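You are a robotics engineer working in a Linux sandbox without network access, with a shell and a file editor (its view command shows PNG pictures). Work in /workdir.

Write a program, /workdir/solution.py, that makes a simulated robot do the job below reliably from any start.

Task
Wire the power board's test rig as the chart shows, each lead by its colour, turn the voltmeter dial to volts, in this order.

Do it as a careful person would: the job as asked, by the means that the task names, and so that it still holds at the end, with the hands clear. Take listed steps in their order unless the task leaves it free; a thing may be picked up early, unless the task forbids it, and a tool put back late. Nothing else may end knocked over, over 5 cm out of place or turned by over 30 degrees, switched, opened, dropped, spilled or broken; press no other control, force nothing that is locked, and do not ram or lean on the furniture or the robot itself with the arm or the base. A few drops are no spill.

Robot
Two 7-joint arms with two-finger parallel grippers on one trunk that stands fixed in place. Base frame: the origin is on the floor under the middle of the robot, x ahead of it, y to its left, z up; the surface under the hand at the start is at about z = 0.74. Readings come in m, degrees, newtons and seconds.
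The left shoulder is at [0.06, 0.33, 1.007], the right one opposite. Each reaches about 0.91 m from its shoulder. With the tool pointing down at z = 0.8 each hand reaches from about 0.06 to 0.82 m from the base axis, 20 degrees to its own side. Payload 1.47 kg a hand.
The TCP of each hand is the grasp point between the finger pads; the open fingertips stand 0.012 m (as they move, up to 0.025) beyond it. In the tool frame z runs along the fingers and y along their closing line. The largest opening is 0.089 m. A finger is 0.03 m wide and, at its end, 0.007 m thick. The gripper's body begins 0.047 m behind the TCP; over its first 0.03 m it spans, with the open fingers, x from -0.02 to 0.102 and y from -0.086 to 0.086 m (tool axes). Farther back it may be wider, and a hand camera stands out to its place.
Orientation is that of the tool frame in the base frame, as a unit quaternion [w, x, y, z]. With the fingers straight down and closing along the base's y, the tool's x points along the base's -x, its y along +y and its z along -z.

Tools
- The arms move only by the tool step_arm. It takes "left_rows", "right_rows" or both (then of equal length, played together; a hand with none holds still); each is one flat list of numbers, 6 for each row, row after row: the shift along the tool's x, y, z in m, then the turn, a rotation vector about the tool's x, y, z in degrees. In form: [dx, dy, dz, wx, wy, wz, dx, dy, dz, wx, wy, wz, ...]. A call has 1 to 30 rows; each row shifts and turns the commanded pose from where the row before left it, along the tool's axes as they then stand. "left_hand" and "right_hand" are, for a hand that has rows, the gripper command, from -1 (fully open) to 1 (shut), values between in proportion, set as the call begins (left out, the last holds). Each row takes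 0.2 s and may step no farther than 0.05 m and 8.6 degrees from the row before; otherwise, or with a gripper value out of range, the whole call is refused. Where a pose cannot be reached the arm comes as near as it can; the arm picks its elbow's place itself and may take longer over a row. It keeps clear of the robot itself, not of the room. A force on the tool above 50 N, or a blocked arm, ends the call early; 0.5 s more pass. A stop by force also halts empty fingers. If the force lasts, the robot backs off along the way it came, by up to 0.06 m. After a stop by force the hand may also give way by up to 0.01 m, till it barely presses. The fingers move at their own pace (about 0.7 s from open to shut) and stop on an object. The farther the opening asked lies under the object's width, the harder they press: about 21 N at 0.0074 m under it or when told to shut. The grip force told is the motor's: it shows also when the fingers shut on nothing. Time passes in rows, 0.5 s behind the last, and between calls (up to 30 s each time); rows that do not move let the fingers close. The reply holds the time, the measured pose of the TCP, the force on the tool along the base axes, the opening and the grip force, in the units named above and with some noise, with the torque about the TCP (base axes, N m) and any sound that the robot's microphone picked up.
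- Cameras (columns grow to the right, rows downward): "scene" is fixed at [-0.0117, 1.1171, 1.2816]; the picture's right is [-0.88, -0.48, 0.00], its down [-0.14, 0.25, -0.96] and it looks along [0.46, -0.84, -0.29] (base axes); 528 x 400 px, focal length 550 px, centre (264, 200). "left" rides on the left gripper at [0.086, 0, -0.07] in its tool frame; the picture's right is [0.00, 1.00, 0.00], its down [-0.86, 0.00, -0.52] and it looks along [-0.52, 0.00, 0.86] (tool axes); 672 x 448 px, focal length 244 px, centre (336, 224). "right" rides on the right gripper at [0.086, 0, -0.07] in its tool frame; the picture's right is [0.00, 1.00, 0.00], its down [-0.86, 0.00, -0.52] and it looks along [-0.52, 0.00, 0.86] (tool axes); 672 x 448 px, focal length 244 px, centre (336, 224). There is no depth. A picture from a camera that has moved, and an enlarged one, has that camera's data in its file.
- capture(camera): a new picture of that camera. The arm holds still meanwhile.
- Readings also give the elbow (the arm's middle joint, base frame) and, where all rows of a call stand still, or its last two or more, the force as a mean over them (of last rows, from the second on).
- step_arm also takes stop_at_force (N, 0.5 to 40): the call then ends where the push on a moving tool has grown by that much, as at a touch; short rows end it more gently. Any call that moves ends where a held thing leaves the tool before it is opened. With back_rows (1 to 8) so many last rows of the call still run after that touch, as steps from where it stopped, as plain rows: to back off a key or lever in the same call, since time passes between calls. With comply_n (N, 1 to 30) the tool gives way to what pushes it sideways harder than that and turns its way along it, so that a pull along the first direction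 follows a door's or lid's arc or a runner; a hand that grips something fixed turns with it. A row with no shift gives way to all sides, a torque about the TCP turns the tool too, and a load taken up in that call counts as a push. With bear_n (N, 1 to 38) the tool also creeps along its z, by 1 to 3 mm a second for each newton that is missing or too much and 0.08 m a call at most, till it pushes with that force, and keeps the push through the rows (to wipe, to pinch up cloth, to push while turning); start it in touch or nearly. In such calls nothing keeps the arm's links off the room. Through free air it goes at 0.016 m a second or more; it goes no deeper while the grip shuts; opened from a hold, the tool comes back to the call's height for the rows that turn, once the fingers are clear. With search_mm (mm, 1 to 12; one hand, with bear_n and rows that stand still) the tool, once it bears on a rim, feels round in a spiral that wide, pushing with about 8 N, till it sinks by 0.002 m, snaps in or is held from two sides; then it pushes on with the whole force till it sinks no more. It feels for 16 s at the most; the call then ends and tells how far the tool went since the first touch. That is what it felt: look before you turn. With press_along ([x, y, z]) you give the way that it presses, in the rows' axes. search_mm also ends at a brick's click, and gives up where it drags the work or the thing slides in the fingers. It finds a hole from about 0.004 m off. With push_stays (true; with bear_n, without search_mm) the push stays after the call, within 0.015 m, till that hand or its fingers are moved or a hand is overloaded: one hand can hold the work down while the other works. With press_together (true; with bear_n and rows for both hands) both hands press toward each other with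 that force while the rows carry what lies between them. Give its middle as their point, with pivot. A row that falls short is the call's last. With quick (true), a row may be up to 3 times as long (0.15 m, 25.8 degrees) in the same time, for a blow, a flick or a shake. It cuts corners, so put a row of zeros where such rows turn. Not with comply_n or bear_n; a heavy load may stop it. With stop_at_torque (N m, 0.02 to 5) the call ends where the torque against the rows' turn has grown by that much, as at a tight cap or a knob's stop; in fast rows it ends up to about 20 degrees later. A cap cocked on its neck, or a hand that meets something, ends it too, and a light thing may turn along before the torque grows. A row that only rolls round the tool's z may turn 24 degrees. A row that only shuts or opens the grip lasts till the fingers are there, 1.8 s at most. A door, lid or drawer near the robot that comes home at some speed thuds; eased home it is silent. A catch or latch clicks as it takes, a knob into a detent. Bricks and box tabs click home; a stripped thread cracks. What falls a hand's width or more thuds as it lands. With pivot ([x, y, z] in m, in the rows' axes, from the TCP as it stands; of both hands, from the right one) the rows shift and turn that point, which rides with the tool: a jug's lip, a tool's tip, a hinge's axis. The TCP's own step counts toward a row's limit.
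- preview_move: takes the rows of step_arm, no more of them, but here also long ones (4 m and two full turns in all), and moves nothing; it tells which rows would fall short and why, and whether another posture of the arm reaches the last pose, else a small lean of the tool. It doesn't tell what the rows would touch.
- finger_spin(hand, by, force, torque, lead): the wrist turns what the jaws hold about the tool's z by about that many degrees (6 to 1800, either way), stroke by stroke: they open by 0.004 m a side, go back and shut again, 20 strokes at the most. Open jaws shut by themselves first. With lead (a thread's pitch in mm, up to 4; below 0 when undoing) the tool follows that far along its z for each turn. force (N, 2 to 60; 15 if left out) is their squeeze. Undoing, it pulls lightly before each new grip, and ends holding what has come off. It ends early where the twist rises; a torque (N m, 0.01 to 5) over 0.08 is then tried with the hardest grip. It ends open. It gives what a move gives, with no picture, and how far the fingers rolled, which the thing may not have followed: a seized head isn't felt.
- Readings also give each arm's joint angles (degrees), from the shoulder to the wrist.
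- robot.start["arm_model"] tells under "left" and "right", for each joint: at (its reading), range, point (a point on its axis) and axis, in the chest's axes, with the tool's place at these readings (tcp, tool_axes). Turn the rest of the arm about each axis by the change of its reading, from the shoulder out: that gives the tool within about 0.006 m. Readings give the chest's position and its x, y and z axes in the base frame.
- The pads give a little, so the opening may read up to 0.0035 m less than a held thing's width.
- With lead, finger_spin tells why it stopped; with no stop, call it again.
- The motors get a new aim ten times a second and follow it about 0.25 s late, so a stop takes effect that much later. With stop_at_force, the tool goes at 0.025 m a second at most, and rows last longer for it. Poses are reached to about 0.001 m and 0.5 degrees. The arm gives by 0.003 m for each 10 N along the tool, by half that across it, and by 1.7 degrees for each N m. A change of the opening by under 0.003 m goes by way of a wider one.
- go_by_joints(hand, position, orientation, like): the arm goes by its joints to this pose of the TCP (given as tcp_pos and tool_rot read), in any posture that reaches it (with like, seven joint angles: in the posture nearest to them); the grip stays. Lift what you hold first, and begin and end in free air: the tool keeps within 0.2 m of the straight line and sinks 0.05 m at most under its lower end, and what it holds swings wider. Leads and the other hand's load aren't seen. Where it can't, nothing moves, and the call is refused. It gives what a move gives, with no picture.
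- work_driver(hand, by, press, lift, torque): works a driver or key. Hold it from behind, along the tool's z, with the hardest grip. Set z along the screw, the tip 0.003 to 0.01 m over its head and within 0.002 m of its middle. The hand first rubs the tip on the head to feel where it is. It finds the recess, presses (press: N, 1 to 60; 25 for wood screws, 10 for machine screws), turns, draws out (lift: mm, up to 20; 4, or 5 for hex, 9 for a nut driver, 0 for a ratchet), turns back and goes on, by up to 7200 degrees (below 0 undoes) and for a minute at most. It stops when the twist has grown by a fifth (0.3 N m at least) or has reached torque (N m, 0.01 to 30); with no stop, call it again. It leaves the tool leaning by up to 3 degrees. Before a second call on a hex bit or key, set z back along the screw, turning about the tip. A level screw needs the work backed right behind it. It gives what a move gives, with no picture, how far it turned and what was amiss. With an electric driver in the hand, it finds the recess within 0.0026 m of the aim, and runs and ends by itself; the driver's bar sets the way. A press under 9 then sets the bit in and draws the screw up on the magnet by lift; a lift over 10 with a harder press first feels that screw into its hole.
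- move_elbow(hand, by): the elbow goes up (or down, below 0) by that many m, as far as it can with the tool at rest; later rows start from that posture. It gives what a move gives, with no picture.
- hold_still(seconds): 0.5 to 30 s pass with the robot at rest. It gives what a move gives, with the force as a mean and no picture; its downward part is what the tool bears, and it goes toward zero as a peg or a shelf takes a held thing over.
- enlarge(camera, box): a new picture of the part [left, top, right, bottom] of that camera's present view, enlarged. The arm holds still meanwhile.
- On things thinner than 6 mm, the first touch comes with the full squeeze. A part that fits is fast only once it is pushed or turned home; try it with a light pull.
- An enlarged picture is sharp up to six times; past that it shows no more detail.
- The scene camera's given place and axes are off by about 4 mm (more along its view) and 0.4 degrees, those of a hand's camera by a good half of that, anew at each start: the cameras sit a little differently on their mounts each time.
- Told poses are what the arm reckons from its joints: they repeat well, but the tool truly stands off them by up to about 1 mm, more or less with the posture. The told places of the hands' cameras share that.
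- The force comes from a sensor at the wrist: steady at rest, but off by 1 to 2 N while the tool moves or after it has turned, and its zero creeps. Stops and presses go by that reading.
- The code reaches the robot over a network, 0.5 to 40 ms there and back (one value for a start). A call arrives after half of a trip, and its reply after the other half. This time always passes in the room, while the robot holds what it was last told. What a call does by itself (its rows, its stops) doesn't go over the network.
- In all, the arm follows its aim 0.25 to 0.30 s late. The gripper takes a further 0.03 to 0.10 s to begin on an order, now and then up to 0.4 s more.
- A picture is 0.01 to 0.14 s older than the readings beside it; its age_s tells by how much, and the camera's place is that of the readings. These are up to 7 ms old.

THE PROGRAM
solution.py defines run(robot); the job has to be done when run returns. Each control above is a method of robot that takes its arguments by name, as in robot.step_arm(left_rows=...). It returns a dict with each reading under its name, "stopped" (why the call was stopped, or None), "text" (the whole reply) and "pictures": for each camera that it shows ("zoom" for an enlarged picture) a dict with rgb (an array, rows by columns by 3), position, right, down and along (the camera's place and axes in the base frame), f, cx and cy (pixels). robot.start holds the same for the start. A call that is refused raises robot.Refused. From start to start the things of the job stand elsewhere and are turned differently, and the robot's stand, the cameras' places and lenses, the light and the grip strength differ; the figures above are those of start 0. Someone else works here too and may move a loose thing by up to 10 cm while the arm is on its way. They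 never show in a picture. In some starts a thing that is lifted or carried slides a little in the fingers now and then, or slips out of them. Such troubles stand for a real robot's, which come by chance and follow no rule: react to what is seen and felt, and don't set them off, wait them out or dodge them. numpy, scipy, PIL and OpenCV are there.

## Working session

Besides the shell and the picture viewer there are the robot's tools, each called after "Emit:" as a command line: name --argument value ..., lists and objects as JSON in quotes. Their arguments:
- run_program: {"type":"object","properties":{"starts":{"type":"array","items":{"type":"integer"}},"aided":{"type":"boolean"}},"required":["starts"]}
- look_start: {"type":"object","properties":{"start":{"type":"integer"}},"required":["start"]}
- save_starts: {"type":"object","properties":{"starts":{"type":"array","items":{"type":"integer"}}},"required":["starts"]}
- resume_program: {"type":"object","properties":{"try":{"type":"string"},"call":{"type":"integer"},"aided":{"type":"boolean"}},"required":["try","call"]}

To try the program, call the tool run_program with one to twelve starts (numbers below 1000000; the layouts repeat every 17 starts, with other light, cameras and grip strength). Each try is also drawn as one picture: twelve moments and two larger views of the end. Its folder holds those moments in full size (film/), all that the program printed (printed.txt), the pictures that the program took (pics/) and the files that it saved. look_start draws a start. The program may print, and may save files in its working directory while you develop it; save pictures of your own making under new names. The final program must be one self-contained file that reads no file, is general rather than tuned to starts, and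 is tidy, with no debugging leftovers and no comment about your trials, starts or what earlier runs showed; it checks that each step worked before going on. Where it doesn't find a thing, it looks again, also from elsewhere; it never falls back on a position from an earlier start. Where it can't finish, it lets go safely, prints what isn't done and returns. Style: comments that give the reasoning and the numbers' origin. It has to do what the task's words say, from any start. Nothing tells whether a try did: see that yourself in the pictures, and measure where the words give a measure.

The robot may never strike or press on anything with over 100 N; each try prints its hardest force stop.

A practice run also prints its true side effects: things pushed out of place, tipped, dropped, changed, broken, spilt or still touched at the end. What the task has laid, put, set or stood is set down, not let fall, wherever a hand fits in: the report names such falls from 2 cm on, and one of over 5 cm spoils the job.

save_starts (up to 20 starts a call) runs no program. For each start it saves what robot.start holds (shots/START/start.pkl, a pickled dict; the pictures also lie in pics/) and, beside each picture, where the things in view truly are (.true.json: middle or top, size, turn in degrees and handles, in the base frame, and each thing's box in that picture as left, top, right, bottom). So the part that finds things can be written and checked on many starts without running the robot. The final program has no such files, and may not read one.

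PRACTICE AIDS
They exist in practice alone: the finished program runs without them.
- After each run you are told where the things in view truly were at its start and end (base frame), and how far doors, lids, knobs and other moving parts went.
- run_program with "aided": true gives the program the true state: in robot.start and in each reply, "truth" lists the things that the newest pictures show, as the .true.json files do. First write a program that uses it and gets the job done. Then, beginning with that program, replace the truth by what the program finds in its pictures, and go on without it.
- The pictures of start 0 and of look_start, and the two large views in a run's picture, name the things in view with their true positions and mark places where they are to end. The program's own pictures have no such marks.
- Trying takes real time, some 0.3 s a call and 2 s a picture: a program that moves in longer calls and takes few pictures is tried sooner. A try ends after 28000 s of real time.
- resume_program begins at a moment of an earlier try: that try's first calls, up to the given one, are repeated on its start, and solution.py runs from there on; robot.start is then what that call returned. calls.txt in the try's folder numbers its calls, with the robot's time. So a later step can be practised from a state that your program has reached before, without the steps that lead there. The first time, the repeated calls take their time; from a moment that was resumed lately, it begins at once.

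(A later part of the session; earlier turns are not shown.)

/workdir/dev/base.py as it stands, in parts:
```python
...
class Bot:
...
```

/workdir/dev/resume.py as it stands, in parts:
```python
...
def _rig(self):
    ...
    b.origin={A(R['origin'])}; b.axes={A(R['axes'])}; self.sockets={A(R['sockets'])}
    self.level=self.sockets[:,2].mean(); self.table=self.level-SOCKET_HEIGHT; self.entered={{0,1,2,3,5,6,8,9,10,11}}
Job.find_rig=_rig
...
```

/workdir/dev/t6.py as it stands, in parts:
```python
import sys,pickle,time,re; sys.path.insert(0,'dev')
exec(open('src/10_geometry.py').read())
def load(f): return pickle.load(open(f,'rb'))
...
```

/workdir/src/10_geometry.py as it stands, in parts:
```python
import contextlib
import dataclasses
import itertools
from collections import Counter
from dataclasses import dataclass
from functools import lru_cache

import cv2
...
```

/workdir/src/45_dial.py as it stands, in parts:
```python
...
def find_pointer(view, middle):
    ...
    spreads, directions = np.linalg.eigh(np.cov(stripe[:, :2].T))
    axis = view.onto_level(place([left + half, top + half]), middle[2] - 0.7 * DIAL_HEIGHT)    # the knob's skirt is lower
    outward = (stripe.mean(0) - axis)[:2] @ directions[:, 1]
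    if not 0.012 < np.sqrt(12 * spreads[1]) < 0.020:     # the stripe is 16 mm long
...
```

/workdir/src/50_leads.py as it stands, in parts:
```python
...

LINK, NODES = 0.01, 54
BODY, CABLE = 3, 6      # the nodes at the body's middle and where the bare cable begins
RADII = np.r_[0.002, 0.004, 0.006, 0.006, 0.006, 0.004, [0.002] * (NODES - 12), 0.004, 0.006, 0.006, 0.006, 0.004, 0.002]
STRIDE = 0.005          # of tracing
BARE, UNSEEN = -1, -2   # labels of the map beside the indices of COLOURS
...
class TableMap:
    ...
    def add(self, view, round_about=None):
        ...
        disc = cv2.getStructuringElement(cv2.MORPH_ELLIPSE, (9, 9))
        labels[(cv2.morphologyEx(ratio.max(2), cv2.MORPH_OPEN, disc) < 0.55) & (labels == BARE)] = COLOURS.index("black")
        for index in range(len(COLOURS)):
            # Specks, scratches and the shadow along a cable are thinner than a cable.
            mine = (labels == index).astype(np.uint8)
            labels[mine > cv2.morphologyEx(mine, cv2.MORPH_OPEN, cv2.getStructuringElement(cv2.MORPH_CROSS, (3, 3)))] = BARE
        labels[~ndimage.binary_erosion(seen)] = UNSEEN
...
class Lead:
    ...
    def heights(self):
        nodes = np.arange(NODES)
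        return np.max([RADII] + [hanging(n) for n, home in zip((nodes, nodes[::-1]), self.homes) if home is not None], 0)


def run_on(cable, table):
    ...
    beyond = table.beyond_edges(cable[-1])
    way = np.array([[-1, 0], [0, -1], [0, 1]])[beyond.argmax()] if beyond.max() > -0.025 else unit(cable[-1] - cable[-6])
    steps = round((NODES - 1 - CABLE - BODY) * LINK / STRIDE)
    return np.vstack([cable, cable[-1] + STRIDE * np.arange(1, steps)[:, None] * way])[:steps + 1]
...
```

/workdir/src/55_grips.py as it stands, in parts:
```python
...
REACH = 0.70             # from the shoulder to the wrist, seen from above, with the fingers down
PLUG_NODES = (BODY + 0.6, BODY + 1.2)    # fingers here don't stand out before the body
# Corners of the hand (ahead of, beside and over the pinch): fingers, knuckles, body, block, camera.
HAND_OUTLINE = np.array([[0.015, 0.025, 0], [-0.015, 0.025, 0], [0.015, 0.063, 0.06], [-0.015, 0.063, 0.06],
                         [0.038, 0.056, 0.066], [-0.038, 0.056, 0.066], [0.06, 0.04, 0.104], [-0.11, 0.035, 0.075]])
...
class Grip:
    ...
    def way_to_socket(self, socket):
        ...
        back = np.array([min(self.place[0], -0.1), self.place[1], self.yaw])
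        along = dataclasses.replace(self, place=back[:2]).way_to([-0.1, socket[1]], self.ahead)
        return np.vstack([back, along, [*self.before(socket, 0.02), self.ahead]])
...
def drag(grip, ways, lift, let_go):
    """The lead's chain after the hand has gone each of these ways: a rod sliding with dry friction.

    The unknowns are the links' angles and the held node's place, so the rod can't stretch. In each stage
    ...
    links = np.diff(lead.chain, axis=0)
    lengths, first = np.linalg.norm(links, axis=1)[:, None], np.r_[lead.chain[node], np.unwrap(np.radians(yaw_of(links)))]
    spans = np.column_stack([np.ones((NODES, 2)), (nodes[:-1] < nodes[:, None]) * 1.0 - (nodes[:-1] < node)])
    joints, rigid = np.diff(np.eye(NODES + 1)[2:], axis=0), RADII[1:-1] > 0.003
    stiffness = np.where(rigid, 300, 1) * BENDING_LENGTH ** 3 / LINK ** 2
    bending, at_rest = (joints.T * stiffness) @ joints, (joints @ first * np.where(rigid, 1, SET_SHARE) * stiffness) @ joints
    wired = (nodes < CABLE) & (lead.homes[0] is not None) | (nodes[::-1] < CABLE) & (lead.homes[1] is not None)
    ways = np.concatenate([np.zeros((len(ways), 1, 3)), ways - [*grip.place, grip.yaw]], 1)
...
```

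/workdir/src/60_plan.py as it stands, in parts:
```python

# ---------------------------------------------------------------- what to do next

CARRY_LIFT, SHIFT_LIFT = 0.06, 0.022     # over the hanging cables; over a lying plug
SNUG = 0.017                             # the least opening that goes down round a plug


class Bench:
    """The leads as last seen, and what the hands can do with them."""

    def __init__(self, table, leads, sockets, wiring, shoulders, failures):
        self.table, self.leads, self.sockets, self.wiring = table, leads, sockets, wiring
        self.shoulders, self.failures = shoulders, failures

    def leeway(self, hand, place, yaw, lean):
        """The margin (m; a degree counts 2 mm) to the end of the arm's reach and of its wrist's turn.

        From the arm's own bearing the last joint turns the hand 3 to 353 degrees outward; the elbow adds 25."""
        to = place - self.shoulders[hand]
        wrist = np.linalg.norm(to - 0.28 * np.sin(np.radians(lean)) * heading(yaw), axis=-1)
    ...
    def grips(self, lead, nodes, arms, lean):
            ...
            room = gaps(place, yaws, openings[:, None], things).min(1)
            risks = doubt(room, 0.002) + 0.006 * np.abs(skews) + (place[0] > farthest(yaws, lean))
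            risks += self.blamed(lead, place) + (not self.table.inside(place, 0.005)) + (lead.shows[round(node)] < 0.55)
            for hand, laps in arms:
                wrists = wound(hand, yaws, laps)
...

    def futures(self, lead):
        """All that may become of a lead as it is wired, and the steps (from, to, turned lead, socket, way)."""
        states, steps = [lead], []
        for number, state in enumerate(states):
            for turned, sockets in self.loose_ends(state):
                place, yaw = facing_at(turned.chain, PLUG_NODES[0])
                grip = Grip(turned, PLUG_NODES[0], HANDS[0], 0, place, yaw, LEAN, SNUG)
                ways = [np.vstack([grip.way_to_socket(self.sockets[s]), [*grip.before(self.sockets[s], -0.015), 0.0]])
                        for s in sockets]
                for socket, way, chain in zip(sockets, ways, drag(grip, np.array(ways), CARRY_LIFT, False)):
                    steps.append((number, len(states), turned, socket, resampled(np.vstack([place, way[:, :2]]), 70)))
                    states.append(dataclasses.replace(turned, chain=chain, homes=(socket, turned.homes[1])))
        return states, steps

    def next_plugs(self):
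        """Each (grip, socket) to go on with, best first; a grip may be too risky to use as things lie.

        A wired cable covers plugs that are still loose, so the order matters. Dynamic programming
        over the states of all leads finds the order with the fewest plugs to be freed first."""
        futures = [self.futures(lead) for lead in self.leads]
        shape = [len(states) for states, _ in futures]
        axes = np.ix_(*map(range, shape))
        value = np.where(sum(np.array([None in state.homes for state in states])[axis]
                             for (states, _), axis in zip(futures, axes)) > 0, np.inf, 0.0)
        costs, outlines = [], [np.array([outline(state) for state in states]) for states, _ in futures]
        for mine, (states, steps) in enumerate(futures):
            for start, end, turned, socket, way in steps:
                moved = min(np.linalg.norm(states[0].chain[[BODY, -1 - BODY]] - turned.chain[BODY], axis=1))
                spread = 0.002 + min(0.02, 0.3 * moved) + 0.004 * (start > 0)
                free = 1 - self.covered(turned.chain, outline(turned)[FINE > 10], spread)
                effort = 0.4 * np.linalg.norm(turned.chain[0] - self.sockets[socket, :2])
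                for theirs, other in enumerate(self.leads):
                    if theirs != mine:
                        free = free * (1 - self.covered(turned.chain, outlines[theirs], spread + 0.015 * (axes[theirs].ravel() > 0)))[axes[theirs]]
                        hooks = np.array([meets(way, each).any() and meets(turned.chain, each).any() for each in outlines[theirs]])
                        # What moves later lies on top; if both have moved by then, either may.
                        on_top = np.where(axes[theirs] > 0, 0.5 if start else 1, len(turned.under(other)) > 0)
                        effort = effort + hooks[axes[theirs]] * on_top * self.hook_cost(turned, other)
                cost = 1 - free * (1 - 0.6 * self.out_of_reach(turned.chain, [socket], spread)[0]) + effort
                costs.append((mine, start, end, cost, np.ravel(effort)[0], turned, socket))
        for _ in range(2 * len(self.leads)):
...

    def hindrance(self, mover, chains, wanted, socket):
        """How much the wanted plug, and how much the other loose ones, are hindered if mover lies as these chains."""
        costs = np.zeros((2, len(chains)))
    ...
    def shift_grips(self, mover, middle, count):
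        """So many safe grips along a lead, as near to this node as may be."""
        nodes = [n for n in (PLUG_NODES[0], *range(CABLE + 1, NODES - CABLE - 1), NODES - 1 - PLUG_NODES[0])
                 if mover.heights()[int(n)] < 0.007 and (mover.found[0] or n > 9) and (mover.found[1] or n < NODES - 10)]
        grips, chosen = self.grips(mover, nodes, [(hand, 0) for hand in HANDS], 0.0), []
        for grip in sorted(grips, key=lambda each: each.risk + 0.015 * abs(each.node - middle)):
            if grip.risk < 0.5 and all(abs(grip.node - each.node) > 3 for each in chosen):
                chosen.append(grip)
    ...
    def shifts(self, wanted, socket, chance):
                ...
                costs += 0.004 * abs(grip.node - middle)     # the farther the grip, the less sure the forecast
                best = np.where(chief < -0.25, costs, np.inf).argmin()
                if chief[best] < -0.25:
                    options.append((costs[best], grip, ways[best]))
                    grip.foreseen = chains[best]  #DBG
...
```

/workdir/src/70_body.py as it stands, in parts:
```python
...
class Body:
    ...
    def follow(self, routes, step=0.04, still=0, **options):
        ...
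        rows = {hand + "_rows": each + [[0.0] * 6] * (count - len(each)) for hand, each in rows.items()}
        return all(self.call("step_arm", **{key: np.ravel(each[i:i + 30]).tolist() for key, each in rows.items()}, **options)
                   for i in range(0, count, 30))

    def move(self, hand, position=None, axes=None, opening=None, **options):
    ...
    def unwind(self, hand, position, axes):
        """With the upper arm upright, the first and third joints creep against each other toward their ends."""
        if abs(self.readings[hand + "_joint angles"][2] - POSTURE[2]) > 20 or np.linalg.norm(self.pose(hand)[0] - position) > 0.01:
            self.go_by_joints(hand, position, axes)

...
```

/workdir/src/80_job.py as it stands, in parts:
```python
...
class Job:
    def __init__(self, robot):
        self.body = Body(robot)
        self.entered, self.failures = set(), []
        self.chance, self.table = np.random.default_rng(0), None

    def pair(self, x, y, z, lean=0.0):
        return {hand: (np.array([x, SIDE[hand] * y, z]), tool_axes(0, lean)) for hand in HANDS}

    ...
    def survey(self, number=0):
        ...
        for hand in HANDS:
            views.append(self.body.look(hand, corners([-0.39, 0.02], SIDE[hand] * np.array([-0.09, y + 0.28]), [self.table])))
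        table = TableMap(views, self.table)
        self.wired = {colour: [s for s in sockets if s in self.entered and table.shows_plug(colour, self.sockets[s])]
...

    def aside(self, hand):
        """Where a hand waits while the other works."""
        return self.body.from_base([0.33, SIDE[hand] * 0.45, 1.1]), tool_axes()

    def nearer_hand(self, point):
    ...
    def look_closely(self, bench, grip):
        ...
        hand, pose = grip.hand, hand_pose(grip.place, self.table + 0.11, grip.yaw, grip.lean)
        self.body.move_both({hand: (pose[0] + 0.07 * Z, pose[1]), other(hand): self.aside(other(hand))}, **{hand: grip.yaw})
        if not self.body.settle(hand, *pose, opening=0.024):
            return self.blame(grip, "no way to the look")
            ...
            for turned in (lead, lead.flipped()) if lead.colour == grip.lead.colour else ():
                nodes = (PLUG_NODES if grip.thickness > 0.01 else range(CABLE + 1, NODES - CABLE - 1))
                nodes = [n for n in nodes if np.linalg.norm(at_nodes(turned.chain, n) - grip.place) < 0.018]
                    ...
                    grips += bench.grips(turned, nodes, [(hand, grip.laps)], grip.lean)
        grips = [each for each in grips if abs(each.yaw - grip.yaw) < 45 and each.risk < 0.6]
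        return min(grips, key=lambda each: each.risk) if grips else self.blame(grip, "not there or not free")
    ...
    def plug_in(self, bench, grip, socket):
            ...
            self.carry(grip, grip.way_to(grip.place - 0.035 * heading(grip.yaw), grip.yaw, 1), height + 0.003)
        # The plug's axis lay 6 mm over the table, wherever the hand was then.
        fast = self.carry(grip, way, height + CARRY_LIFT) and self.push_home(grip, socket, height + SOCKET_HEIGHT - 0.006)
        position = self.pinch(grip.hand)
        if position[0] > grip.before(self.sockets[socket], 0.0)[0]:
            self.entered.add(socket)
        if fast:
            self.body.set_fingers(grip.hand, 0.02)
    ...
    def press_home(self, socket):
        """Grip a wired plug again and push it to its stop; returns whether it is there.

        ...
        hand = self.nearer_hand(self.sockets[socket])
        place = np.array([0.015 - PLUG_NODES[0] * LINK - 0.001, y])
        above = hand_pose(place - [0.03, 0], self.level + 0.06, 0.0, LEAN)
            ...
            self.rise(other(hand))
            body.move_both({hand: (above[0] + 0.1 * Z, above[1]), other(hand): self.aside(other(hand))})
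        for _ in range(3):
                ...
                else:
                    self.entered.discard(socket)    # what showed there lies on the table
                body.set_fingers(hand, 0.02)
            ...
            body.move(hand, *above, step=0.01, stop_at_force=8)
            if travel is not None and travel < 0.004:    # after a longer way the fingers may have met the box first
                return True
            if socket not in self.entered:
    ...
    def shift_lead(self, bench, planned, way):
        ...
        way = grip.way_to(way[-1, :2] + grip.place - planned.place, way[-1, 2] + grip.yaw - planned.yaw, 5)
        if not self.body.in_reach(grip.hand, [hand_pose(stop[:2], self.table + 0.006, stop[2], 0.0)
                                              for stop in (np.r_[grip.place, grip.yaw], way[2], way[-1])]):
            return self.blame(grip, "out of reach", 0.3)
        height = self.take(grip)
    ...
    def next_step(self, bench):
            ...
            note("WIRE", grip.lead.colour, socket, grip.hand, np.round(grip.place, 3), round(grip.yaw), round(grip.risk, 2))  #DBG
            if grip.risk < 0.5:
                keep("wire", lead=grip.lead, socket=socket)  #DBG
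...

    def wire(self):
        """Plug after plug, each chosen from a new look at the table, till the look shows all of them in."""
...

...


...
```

```bash
cd /workdir; export OMP_NUM_THREADS=1; python dev/t23.py 016_start28:15 016_start33:24 018_start35:3 | cut -c1-150 | grep plan; cat > /tmp/e.py <<'E'
exec(open('dev/sub.py').read())
s=open('src/60_plan.py').read()
a=s.index('    def futures('); b=s.index('    def hindrance(')
s=s[:a]+'''    def futures(self, lead):
        """All that may become of a lead as it is wired, and the steps between these states."""
        states, steps = [lead], []
        for number, state in enumerate(states):
            for turned, sockets in self.loose_ends(state):
                place, yaw = facing_at(turned.chain, PLUG_NODES[0])
                grip = Grip(turned, PLUG_NODES[0], HANDS[0], 0, place, yaw, LEAN, SNUG)
                ways = np.array([[*grip.way_to_socket(socket), [*grip.before(socket, -PIN), 0.0]]
                                 for socket in self.sockets[sockets]])
                for socket, way, chain in zip(sockets, ways, drag(grip, ways, CARRY_LIFT, False)):
                    track = resampled(np.vstack([place, way[:, :2]]), 70)
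                    steps.append(Step(number, len(states), turned, socket, track))
                    states.append(replace(turned, chain=chain, homes=(socket, turned.homes[1])))
        return states, steps

    def step_costs(self, mine, step, outlines, axes):
        """The chance that a step finds its plug hindered, and its effort, for all states of the other leads.

        For each lead, outlines holds its states' shapes, and axes their numbers along an axis of its own."""
        lead = step.lead
        moved = np.linalg.norm(self.leads[mine].chain[[BODY, -1 - BODY]] - lead.chain[BODY], axis=1).min()
        spread = 0.002 + min(0.02, 0.3 * moved) + 0.004 * (step.start > 0)     # what is dragged is less sure
        free = 1 - self.covered(lead.chain, outline(lead)[FINE > 10], spread)
        free *= 1 - 0.6 * self.out_of_reach(lead.chain, [step.socket], spread)[0]
        effort = 0.4 * np.linalg.norm(lead.chain[0] - self.sockets[step.socket, :2])
        for number, (theirs, shapes, state) in enumerate(zip(self.leads, outlines, axes)):
            if number != mine:
                free = free * (1 - self.covered(lead.chain, shapes, spread + 0.015 * (state.ravel() > 0)))[state]
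                hooks = np.array([meets(step.track, each).any() and meets(lead.chain, each).any() for each in shapes])
                # What moves later lies on top; if both have moved by then, either may.
                on_top = np.where(state > 0, 0.5 if step.start else 1, len(lead.under(theirs)) > 0)
                effort = effort + hooks[state] * on_top * self.hook_cost(lead, theirs)
        return 1 - free, effort

    def next_plugs(self):
        """Each (grip, socket) to go on with, best first; a grip may be too risky to use as things lie.

        A wired cable covers plugs that are still loose, so the order matters. Dynamic programming
        over the states of all leads finds the order with the fewest plugs to be freed first."""
        states, steps = zip(*map(self.futures, self.leads))
        axes = np.ix_(*(range(len(own)) for own in states))
        outlines = [np.array([outline(state) for state in own]) for own in states]
        loose = sum(np.array([None in state.homes for state in own])[axis] for own, axis in zip(states, axes))
        steps = [(mine, step, *self.step_costs(mine, step, outlines, axes))
                 for mine, own in enumerate(steps) for step in own]
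        to_go, later = np.where(loose > 0, np.inf, 0.0), 0.97      # a later trouble may yet not come
        for _ in range(2 * len(self.leads)):
            for mine, step, hindered, effort in steps:
                here, there = ((slice(None),) * mine + (slice(n, n + 1),) for n in (step.start, step.end))
                to_go[here] = np.minimum(to_go[here], hindered + effort + later * to_go[there])
        choices = []
        for mine, step, hindered, effort in steps:
            if step.start == 0:
                grip = self.grips(step.lead, PLUG_NODES, self.arms_for(step.socket), LEAN)[0]
                grip.risk += not step.lead.found[0]
                now = np.ravel(effort)[0] + (grip.risk if grip.risk < SAFE else max(np.ravel(hindered)[0], 0.7))
                after = tuple(step.end * (np.arange(len(axes)) == mine))
                choices.append((now + later * to_go[after], grip, step.socket))
        note("  plan", [(g.lead.colour, s, round(float(g.risk), 2), round(float(v), 2)) for v, g, s in sorted(choices, key=lambda c: c[0])[:4]])  #DBG
        return [choice[1:] for choice in sorted(choices, key=lambda choice: choice[0])]

'''+s[b:]
open('src/60_plan.py','w').write(s)
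sub('src/60_plan.py',
'''what to do next

CARRY_LIFT, SHIFT_LIFT = 0.06, 0.022     # over the hanging cables; over a lying plug
SNUG = 0.017                             # the least opening that goes down round a plug

''','''what to do next
# Risks and costs are weighed against one more move of a hand, which counts 1.

CARRY_LIFT, SHIFT_LIFT = 0.047, 0.022    # over the hanging cables; over a lying plug
SNUG = 0.017                             # the least opening that goes down round a plug
SAFE = 0.5                               # a grip of less risk is likelier to work than not


@dataclass
class Step:
    """Wiring one plug, which takes its lead from one state to another."""
    start: int
    end: int
    lead: Lead       # turned so that this plug comes first
    socket: int
    track: np.ndarray

''',
'''risks = doubt(room, 0.002) + 0.006 * np.abs(skews) + (place[0] > farthest(yaws, lean))
            risks += self.blamed(lead, place) + (not self.table.inside(place, 0.005)) + (lead.shows[round(node)] < 0.55)
''','''risks = doubt(room, 0.002) + doubt(farthest(yaws, lean) - place[0], 0.002) + 0.006 * np.abs(skews)
            hidden = lead.shows[round(node)] < 0.55
            risks += self.blamed(lead, place) + hidden + (not self.table.inside(place, 0.005))
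''',
'''"""How much the wanted plug, and how much the other loose ones, are hindered if mover lies as these chains."""''',
'''"""How much the wanted plug is hindered, and how much all other loose ones, if mover lies as these chains."""''',
'''        nodes = [n for n in (PLUG_NODES[0], *range(CABLE + 1, NODES - CABLE - 1), NODES - 1 - PLUG_NODES[0])
                 if mover.heights()[int(n)] < 0.007 and (mover.found[0] or n > 9) and (mover.found[1] or n < NODES - 10)]
''','''        first, last = 0 if mover.found[0] else 10, NODES - (0 if mover.found[1] else 10)     # the rest is a guess
        nodes = [n for n in (PLUG_NODES[0], *CABLE_NODES, NODES - 1 - PLUG_NODES[0])
                 if first <= n < last and mover.heights()[int(n)] < 0.007]
''',
'if grip.risk < 0.5 and all','if grip.risk < SAFE and all',
'''                best = np.where(chief < -0.25, costs, np.inf).argmin()
                if chief[best] < -0.25:
''','''                helps = chief < -0.25
                if helps.any():
                    best = np.where(helps, costs, np.inf).argmin()
''')
sub('src/55_grips.py',
'dataclasses.replace(','replace(',
'''PLUG_NODES = (BODY + 0.6, BODY + 1.2)    # fingers here don't stand out before the body
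''','''PLUG_NODES = (BODY + 0.6, BODY + 1.2)    # fingers here don't stand out before the body
CABLE_NODES = range(CABLE + 1, NODES - CABLE - 1)
''',
'''    lengths, first = np.linalg.norm(links, axis=1)[:, None], np.r_[lead.chain[node], np.unwrap(np.radians(yaw_of(links)))]
''','''    lengths = np.linalg.norm(links, axis=1)[:, None]
    first = np.r_[lead.chain[node], np.unwrap(np.radians(yaw_of(links)))]
''',
'''    bending, at_rest = (joints.T * stiffness) @ joints, (joints @ first * np.where(rigid, 1, SET_SHARE) * stiffness) @ joints
''','''    bending = (joints.T * stiffness) @ joints
    at_rest = (joints @ first * np.where(rigid, 1, SET_SHARE) * stiffness) @ joints
''',
'''    """The lead's chain after the hand has gone each of these ways: a rod sliding with dry friction.
''','''    """The lead's chain after the hand has gone each of these ways, and let go if so: a rod with dry friction.
''')
sub('src/45_dial.py',
'''    axis = view.onto_level(place([left + half, top + half]), middle[2] - 0.7 * DIAL_HEIGHT)    # the knob's skirt is lower
''','''    axis = view.onto_level(place([left + half, top + half]), middle[2] - 0.7 * DIAL_HEIGHT)    # at the knob's skirt
''')
sub('src/50_leads.py',
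'''LINK, NODES = 0.01, 54
''','''LINK, NODES, PIN = 0.01, 54, 0.015
''',
'''RADII = np.r_[0.002, 0.004, 0.006, 0.006, 0.006, 0.004, [0.002] * (NODES - 12), 0.004, 0.006, 0.006, 0.006, 0.004, 0.002]
''','''PLUG_RADII = [0.002, 0.004, 0.006, 0.006, 0.006, 0.004]
RADII = np.array(PLUG_RADII + [0.002] * (NODES - 2 * CABLE) + PLUG_RADII[::-1])
''',
'''        labels[(cv2.morphologyEx(ratio.max(2), cv2.MORPH_OPEN, disc) < 0.55) & (labels == BARE)] = COLOURS.index("black")
''','''        dark = cv2.morphologyEx(ratio.max(2), cv2.MORPH_OPEN, disc) < 0.55
        labels[dark & (labels == BARE)] = COLOURS.index("black")
        cross = cv2.getStructuringElement(cv2.MORPH_CROSS, (3, 3))
''',
'cv2.morphologyEx(mine, cv2.MORPH_OPEN, cv2.getStructuringElement(cv2.MORPH_CROSS, (3, 3)))','cv2.morphologyEx(mine, cv2.MORPH_OPEN, cross)',
'''        return np.max([RADII] + [hanging(n) for n, home in zip((nodes, nodes[::-1]), self.homes) if home is not None], 0)
''','''        raised = [hanging(n) for n, home in zip((nodes, nodes[::-1]), self.homes) if home is not None]
        return np.max([RADII, *raised], 0)
''',
'''    way = np.array([[-1, 0], [0, -1], [0, 1]])[beyond.argmax()] if beyond.max() > -0.025 else unit(cable[-1] - cable[-6])
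''','''    outward = np.array([[-1, 0], [0, -1], [0, 1]])[beyond.argmax()]
    way = outward if beyond.max() > -0.025 else unit(cable[-1] - cable[-6])
''')
sub('src/70_body.py',
'''        return all(self.call("step_arm", **{key: np.ravel(each[i:i + 30]).tolist() for key, each in rows.items()}, **options)
                   for i in range(0, count, 30))
''','''        parts = ({key: np.ravel(each[i:i + 30]).tolist() for key, each in rows.items()} for i in range(0, count, 30))
        return all(self.call("step_arm", **part, **options) for part in parts)
''',
'''        if abs(self.readings[hand + "_joint angles"][2] - POSTURE[2]) > 20 or np.linalg.norm(self.pose(hand)[0] - position) > 0.01:
''','''        crept = abs(self.readings[hand + "_joint angles"][2] - POSTURE[2]) > 20
        if crept or np.linalg.norm(self.pose(hand)[0] - position) > 0.01:
''')
sub('src/10_geometry.py','''import dataclasses
''','','''from collections import Counter
from dataclasses import dataclass
from functools import lru_cache
''','''from dataclasses import dataclass, replace
''')
open('src/00_head.py','w').write('''"""Wire the power board's test rig as its chart shows, then turn the voltmeter's dial to VOLTS.

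1. The hand cameras find how they sit on their mounts, measure the row of sockets and read the boxes' print.
2. The chart is read: each coloured bar names its two sockets in the words of that print.
3. Plug after plug, from a new look each time: trace the leads, choose the plug that leaves the others most
   free, look at it closely, grip it and push it in till it snaps. A plug that is covered or out of reach
   is first freed by shifting a lead. When all show in their sockets, each is pressed home once more.
4. The dial is turned by its bar and looked at again, and a last look checks the wiring.

Lengths are in m, angles in degrees and forces in N. The sizes of the things and of the gripper were
measured in the cameras' pictures, the sockets' forces with the wrist's sensor. No place is assumed.
"""
''')
sub('src/80_job.py',
'each.risk < 0.6]','each.risk < SAFE + 0.2]',
'''        self.entered, self.failures = set(), []
        self.chance, self.table = np.random.default_rng(0), None

    def pair(self, x, y, z, lean=0.0):
''','''        self.sockets = self.level = self.table = self.legend = None     # the rig, once it is found
        self.wiring, self.wired = {}, {}     # for each colour the sockets that the chart names, and those seen filled
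        self.entered = {}                    # the sockets that a plug was pushed into, and whether it snapped
        self.failures = []                   # (colour, place, weight) of grips that came to nothing
        self.chance = np.random.default_rng(0)

    @staticmethod
    def pair(x, y, z, lean=0.0):
        """A pose for each hand, mirrored about y = 0."""
''',
'''            views.append(self.body.look(hand, corners([-0.39, 0.02], SIDE[hand] * np.array([-0.09, y + 0.28]), [self.table])))
''','''            half = corners([-0.39, 0.02], SIDE[hand] * np.array([-0.09, y + 0.28]), [self.table])
            views.append(self.body.look(hand, half))
''',
'''        self.body.move_both({hand: (pose[0] + 0.07 * Z, pose[1]), other(hand): self.aside(other(hand))}, **{hand: grip.yaw})
''','''        self.go_alone(hand, pose[0] + 0.07 * Z, pose[1], grip.yaw)
''',
'''    def aside(self, hand):
        """Where a hand waits while the other works."""
        return self.body.from_base([0.33, SIDE[hand] * 0.45, 1.1]), tool_axes()
''','''    def go_alone(self, hand, position, axes, yaw=0.0):
        """One hand goes to its work while the other goes aside."""
        aside = self.body.from_base([0.33, -SIDE[hand] * 0.45, 1.1]), tool_axes()
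        self.body.move_both({hand: (position, axes), other(hand): aside}, **{hand: yaw})
''',
'body.move_both({hand: (above[0] + 0.1 * Z, above[1]), other(hand): self.aside(other(hand))})','self.go_alone(hand, above[0] + 0.1 * Z, above[1])',
'body.move_both({hand: (guess + [-0.05, 0, 0.2], tool_axes()), other(hand): self.aside(other(hand))})','self.go_alone(hand, guess + [-0.05, 0, 0.2], tool_axes())',
'nodes = (PLUG_NODES if grip.thickness > 0.01 else range(CABLE + 1, NODES - CABLE - 1))','nodes = PLUG_NODES if grip.thickness > 0.01 else CABLE_NODES',
'''            self.entered.add(socket)
''','''            self.entered[socket] = fast
''',
'''self.entered.discard(socket)    # what''','''del self.entered[socket]    # what''',
'''        if not self.body.in_reach(grip.hand, [hand_pose(stop[:2], self.table + 0.006, stop[2], 0.0)
                                              for stop in (np.r_[grip.place, grip.yaw], way[2], way[-1])]):
''','''        stops = np.r_[grip.place, grip.yaw], way[2], way[-1]
        if not self.body.in_reach(grip.hand, [hand_pose(stop[:2], self.table + 0.006, stop[2], 0.0) for stop in stops]):
''',
'            if grip.risk < 0.5:','            if grip.risk < SAFE:',
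'place = np.array([0.015 - PLUG_NODES[0] * LINK - 0.001, y])','place = np.array([PIN - PLUG_NODES[0] * LINK - 0.001, y])',
'''            if travel is not None and travel < 0.004:    # after a longer way the fingers may have met the box first
''','''            if travel is not None and travel < 0.004:    # on a longer way the fingers may meet the box first
''',
'''            route = [(centre - 0.003 * Z - 0.017 * axes[:, 2], axes) for axes in (turn(Y, -10) @ tool_axes(y) for y in yaws)]
''','''            turns = [turn(Y, -10) @ tool_axes(each) for each in yaws]
            route = [(centre - 0.003 * Z - 0.017 * axes[:, 2], axes) for axes in turns]
''',
'''            if body.settle(hand, position + back, axes, step=0.02) and body.move(hand, position, step=0.005, stop_at_force=5):
''','''            over = body.settle(hand, position + back, axes, step=0.02)
            if over and body.move(hand, position, step=0.005, stop_at_force=5):
''',
'''stop_at_force=10)


    def check_wiring''','''stop_at_force=10)

    def check_wiring''',
'''        except (Trouble, robot.Refused) as trouble:
''','''        except Exception as trouble:     # whatever it is, the hands have to let go
            import traceback; traceback.print_exc()  #DBG
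''')
s=open('src/80_job.py').read()
a=s.index('    def wire(self)'); b=s.index('    def look_at_dial')
s=s[:a]+'''    def wire(self):
        """Plug after plug, each chosen from a new look at the table, till the look shows all of them in."""
        self.wiring, idle, unpressed = self.read_wiring(), 0, None
        for _ in range(60):     # ten plugs, each with several tries and helping moves
            bench = self.survey(idle)
            if self.unwired():
                unpressed, worked = None, any(None in lead.homes for lead in bench.leads) and self.next_step(bench)
            elif unpressed is None or unpressed and idle < 3:
                sockets = unpressed or sorted(itertools.chain(*self.wired.values()))
                unpressed = [socket for socket in sockets if not self.press_home(socket)]
                worked = not unpressed
            elif all(self.entered[socket] for socket in unpressed):     # out of the fingers' reach, but it snapped
                return
            else:
                raise Trouble("a plug can't be pressed home")
            for hand in HANDS:
                self.rise(hand)
            idle = 0 if worked else idle + 1
            fade = 0.5 if worked else 0.9      # a step that worked has changed how things lie
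            self.failures = [(colour, place, weight * fade) for colour, place, weight in self.failures]
        raise Trouble("not wired: " + self.unwired())

'''+s[b:]
open('src/80_job.py','w').write(s)
sub('dev/resume.py','self.entered={{0,1,2,3,5,6,8,9,10,11}}','self.entered=dict.fromkeys([0,1,2,3,5,6,8,9,10,11],True)')
E
python /tmp/e.py; sh dev/build.sh; python dev/t23.py 016_start28:15 016_start33:24 018_start35:3 016_start26:57| cut -c1-150 | grep -v ==;  grep -v '#DBG' -n src/*.py | awk -F: '{l=$0; sub(/^[^:]*:[^:]*:/,"",l); if (length(l)>120) print $1":"$2": "length(l)}' | tr '\n' ' '
```

```text
  plan [('blue', 6, 0.03, 1.87), ('yellow', 5, 0.05, 1.9), ('blue', 3, 0.03, 1.91), ('black', 9, 0.03, 2.34)]
  plan [('red', 2, 0.11, 1.48), ('blue', 3, 1.1, 1.97), ('black', 9, 0.03, 2.76)]
  plan [('yellow', 5, 0.02, 0.96), ('blue', 6, 0.08, 0.98), ('yellow', 1, 0.02, 0.98), ('red', 2, 0.03, 1.09)]
1748 solution.py
  plan [('blue', 6, 0.03, 1.87), ('yellow', 5, 0.05, 1.9), ('blue', 3, 0.03, 1.91), ('black', 9, 0.03, 2.34)]
   blue 6 right 0 14 0.03 True
  time 3.0 0.3 0.0
  plan [('red', 2, 0.11, 1.48), ('blue', 3, 1.1, 1.97), ('black', 9, 0.03, 2.76)]
   red 2 left 1 282 0.11 False
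  time 2.6 0.1 0.0
  plan [('yellow', 5, 0.02, 0.96), ('blue', 6, 0.08, 0.98), ('yellow', 1, 0.02, 0.98), ('red', 2, 0.03, 1.09)]
   yellow 5 left 0 11 0.02 False
  time 3.3 1.0 0.0
  plan [('red', 0, 1.0, 1.27)]
   red 0 left 0 -32 1.0 False
  shifts red [('red', 14, 'l', 0.05, -0.09), ('red', 24, 'l', 0.05, 0.23)]
  SHIFT -0.09 red 14 left [-0.133  0.179] 136 [-0.185  0.263 76.175] [-0.163  0.142]
  time 2.3 0.0 3.2
src/80_job.py:252: 122 
```

```bash
cd /workdir; sed -n 252p src/80_job.py; python - <<'E'
exec(open('dev/sub.py').read())
sub('src/80_job.py','''        """Grip a wired plug again and push it to its stop; returns whether it is there.''','''        """Grip a wired plug again and push it to its stop; returns whether it is there.''')
E
```

```text
        fast = self.carry(grip, way, height + CARRY_LIFT) and self.push_home(grip, socket, height + SOCKET_HEIGHT - 0.006)
```

```bash
cd /workdir; python - <<'E'
exec(open('dev/sub.py').read())
sub('src/80_job.py','''        # The plug's axis lay 6 mm over the table, wherever the hand was then.
        fast = self.carry(grip, way, height + CARRY_LIFT) and self.push_home(grip, socket, height + SOCKET_HEIGHT - 0.006)
''','''        level = height + SOCKET_HEIGHT - 0.006      # the plug's axis lay 6 mm over the table, wherever the hand was
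        fast = self.carry(grip, way, height + CARRY_LIFT) and self.push_home(grip, socket, level)
''')
E
sh dev/build.sh; cp -r src old/src_019
cat > dev/ok.py <<'E'
# ok.py pattern : short digest of the logs
import sys,glob,re
for d in sorted(glob.glob(f'/workdir/runs/{sys.argv[1]}')):
    t=open(d+'/log.txt').read()
    print(d.split('/')[-1],'surveys',t.count('SURVEY'),'shifts',t.count('\nSHIFT'),'pull',t.count('PULL'),'pop',t.count('heard: pop'),'thud',t.count('thud'),'search',t.count('went since'),'left',len(re.findall('left the|slipp',t)),'FAIL',re.findall(r'FAIL (.*)',t))
E
```

```text
1748 solution.py
```

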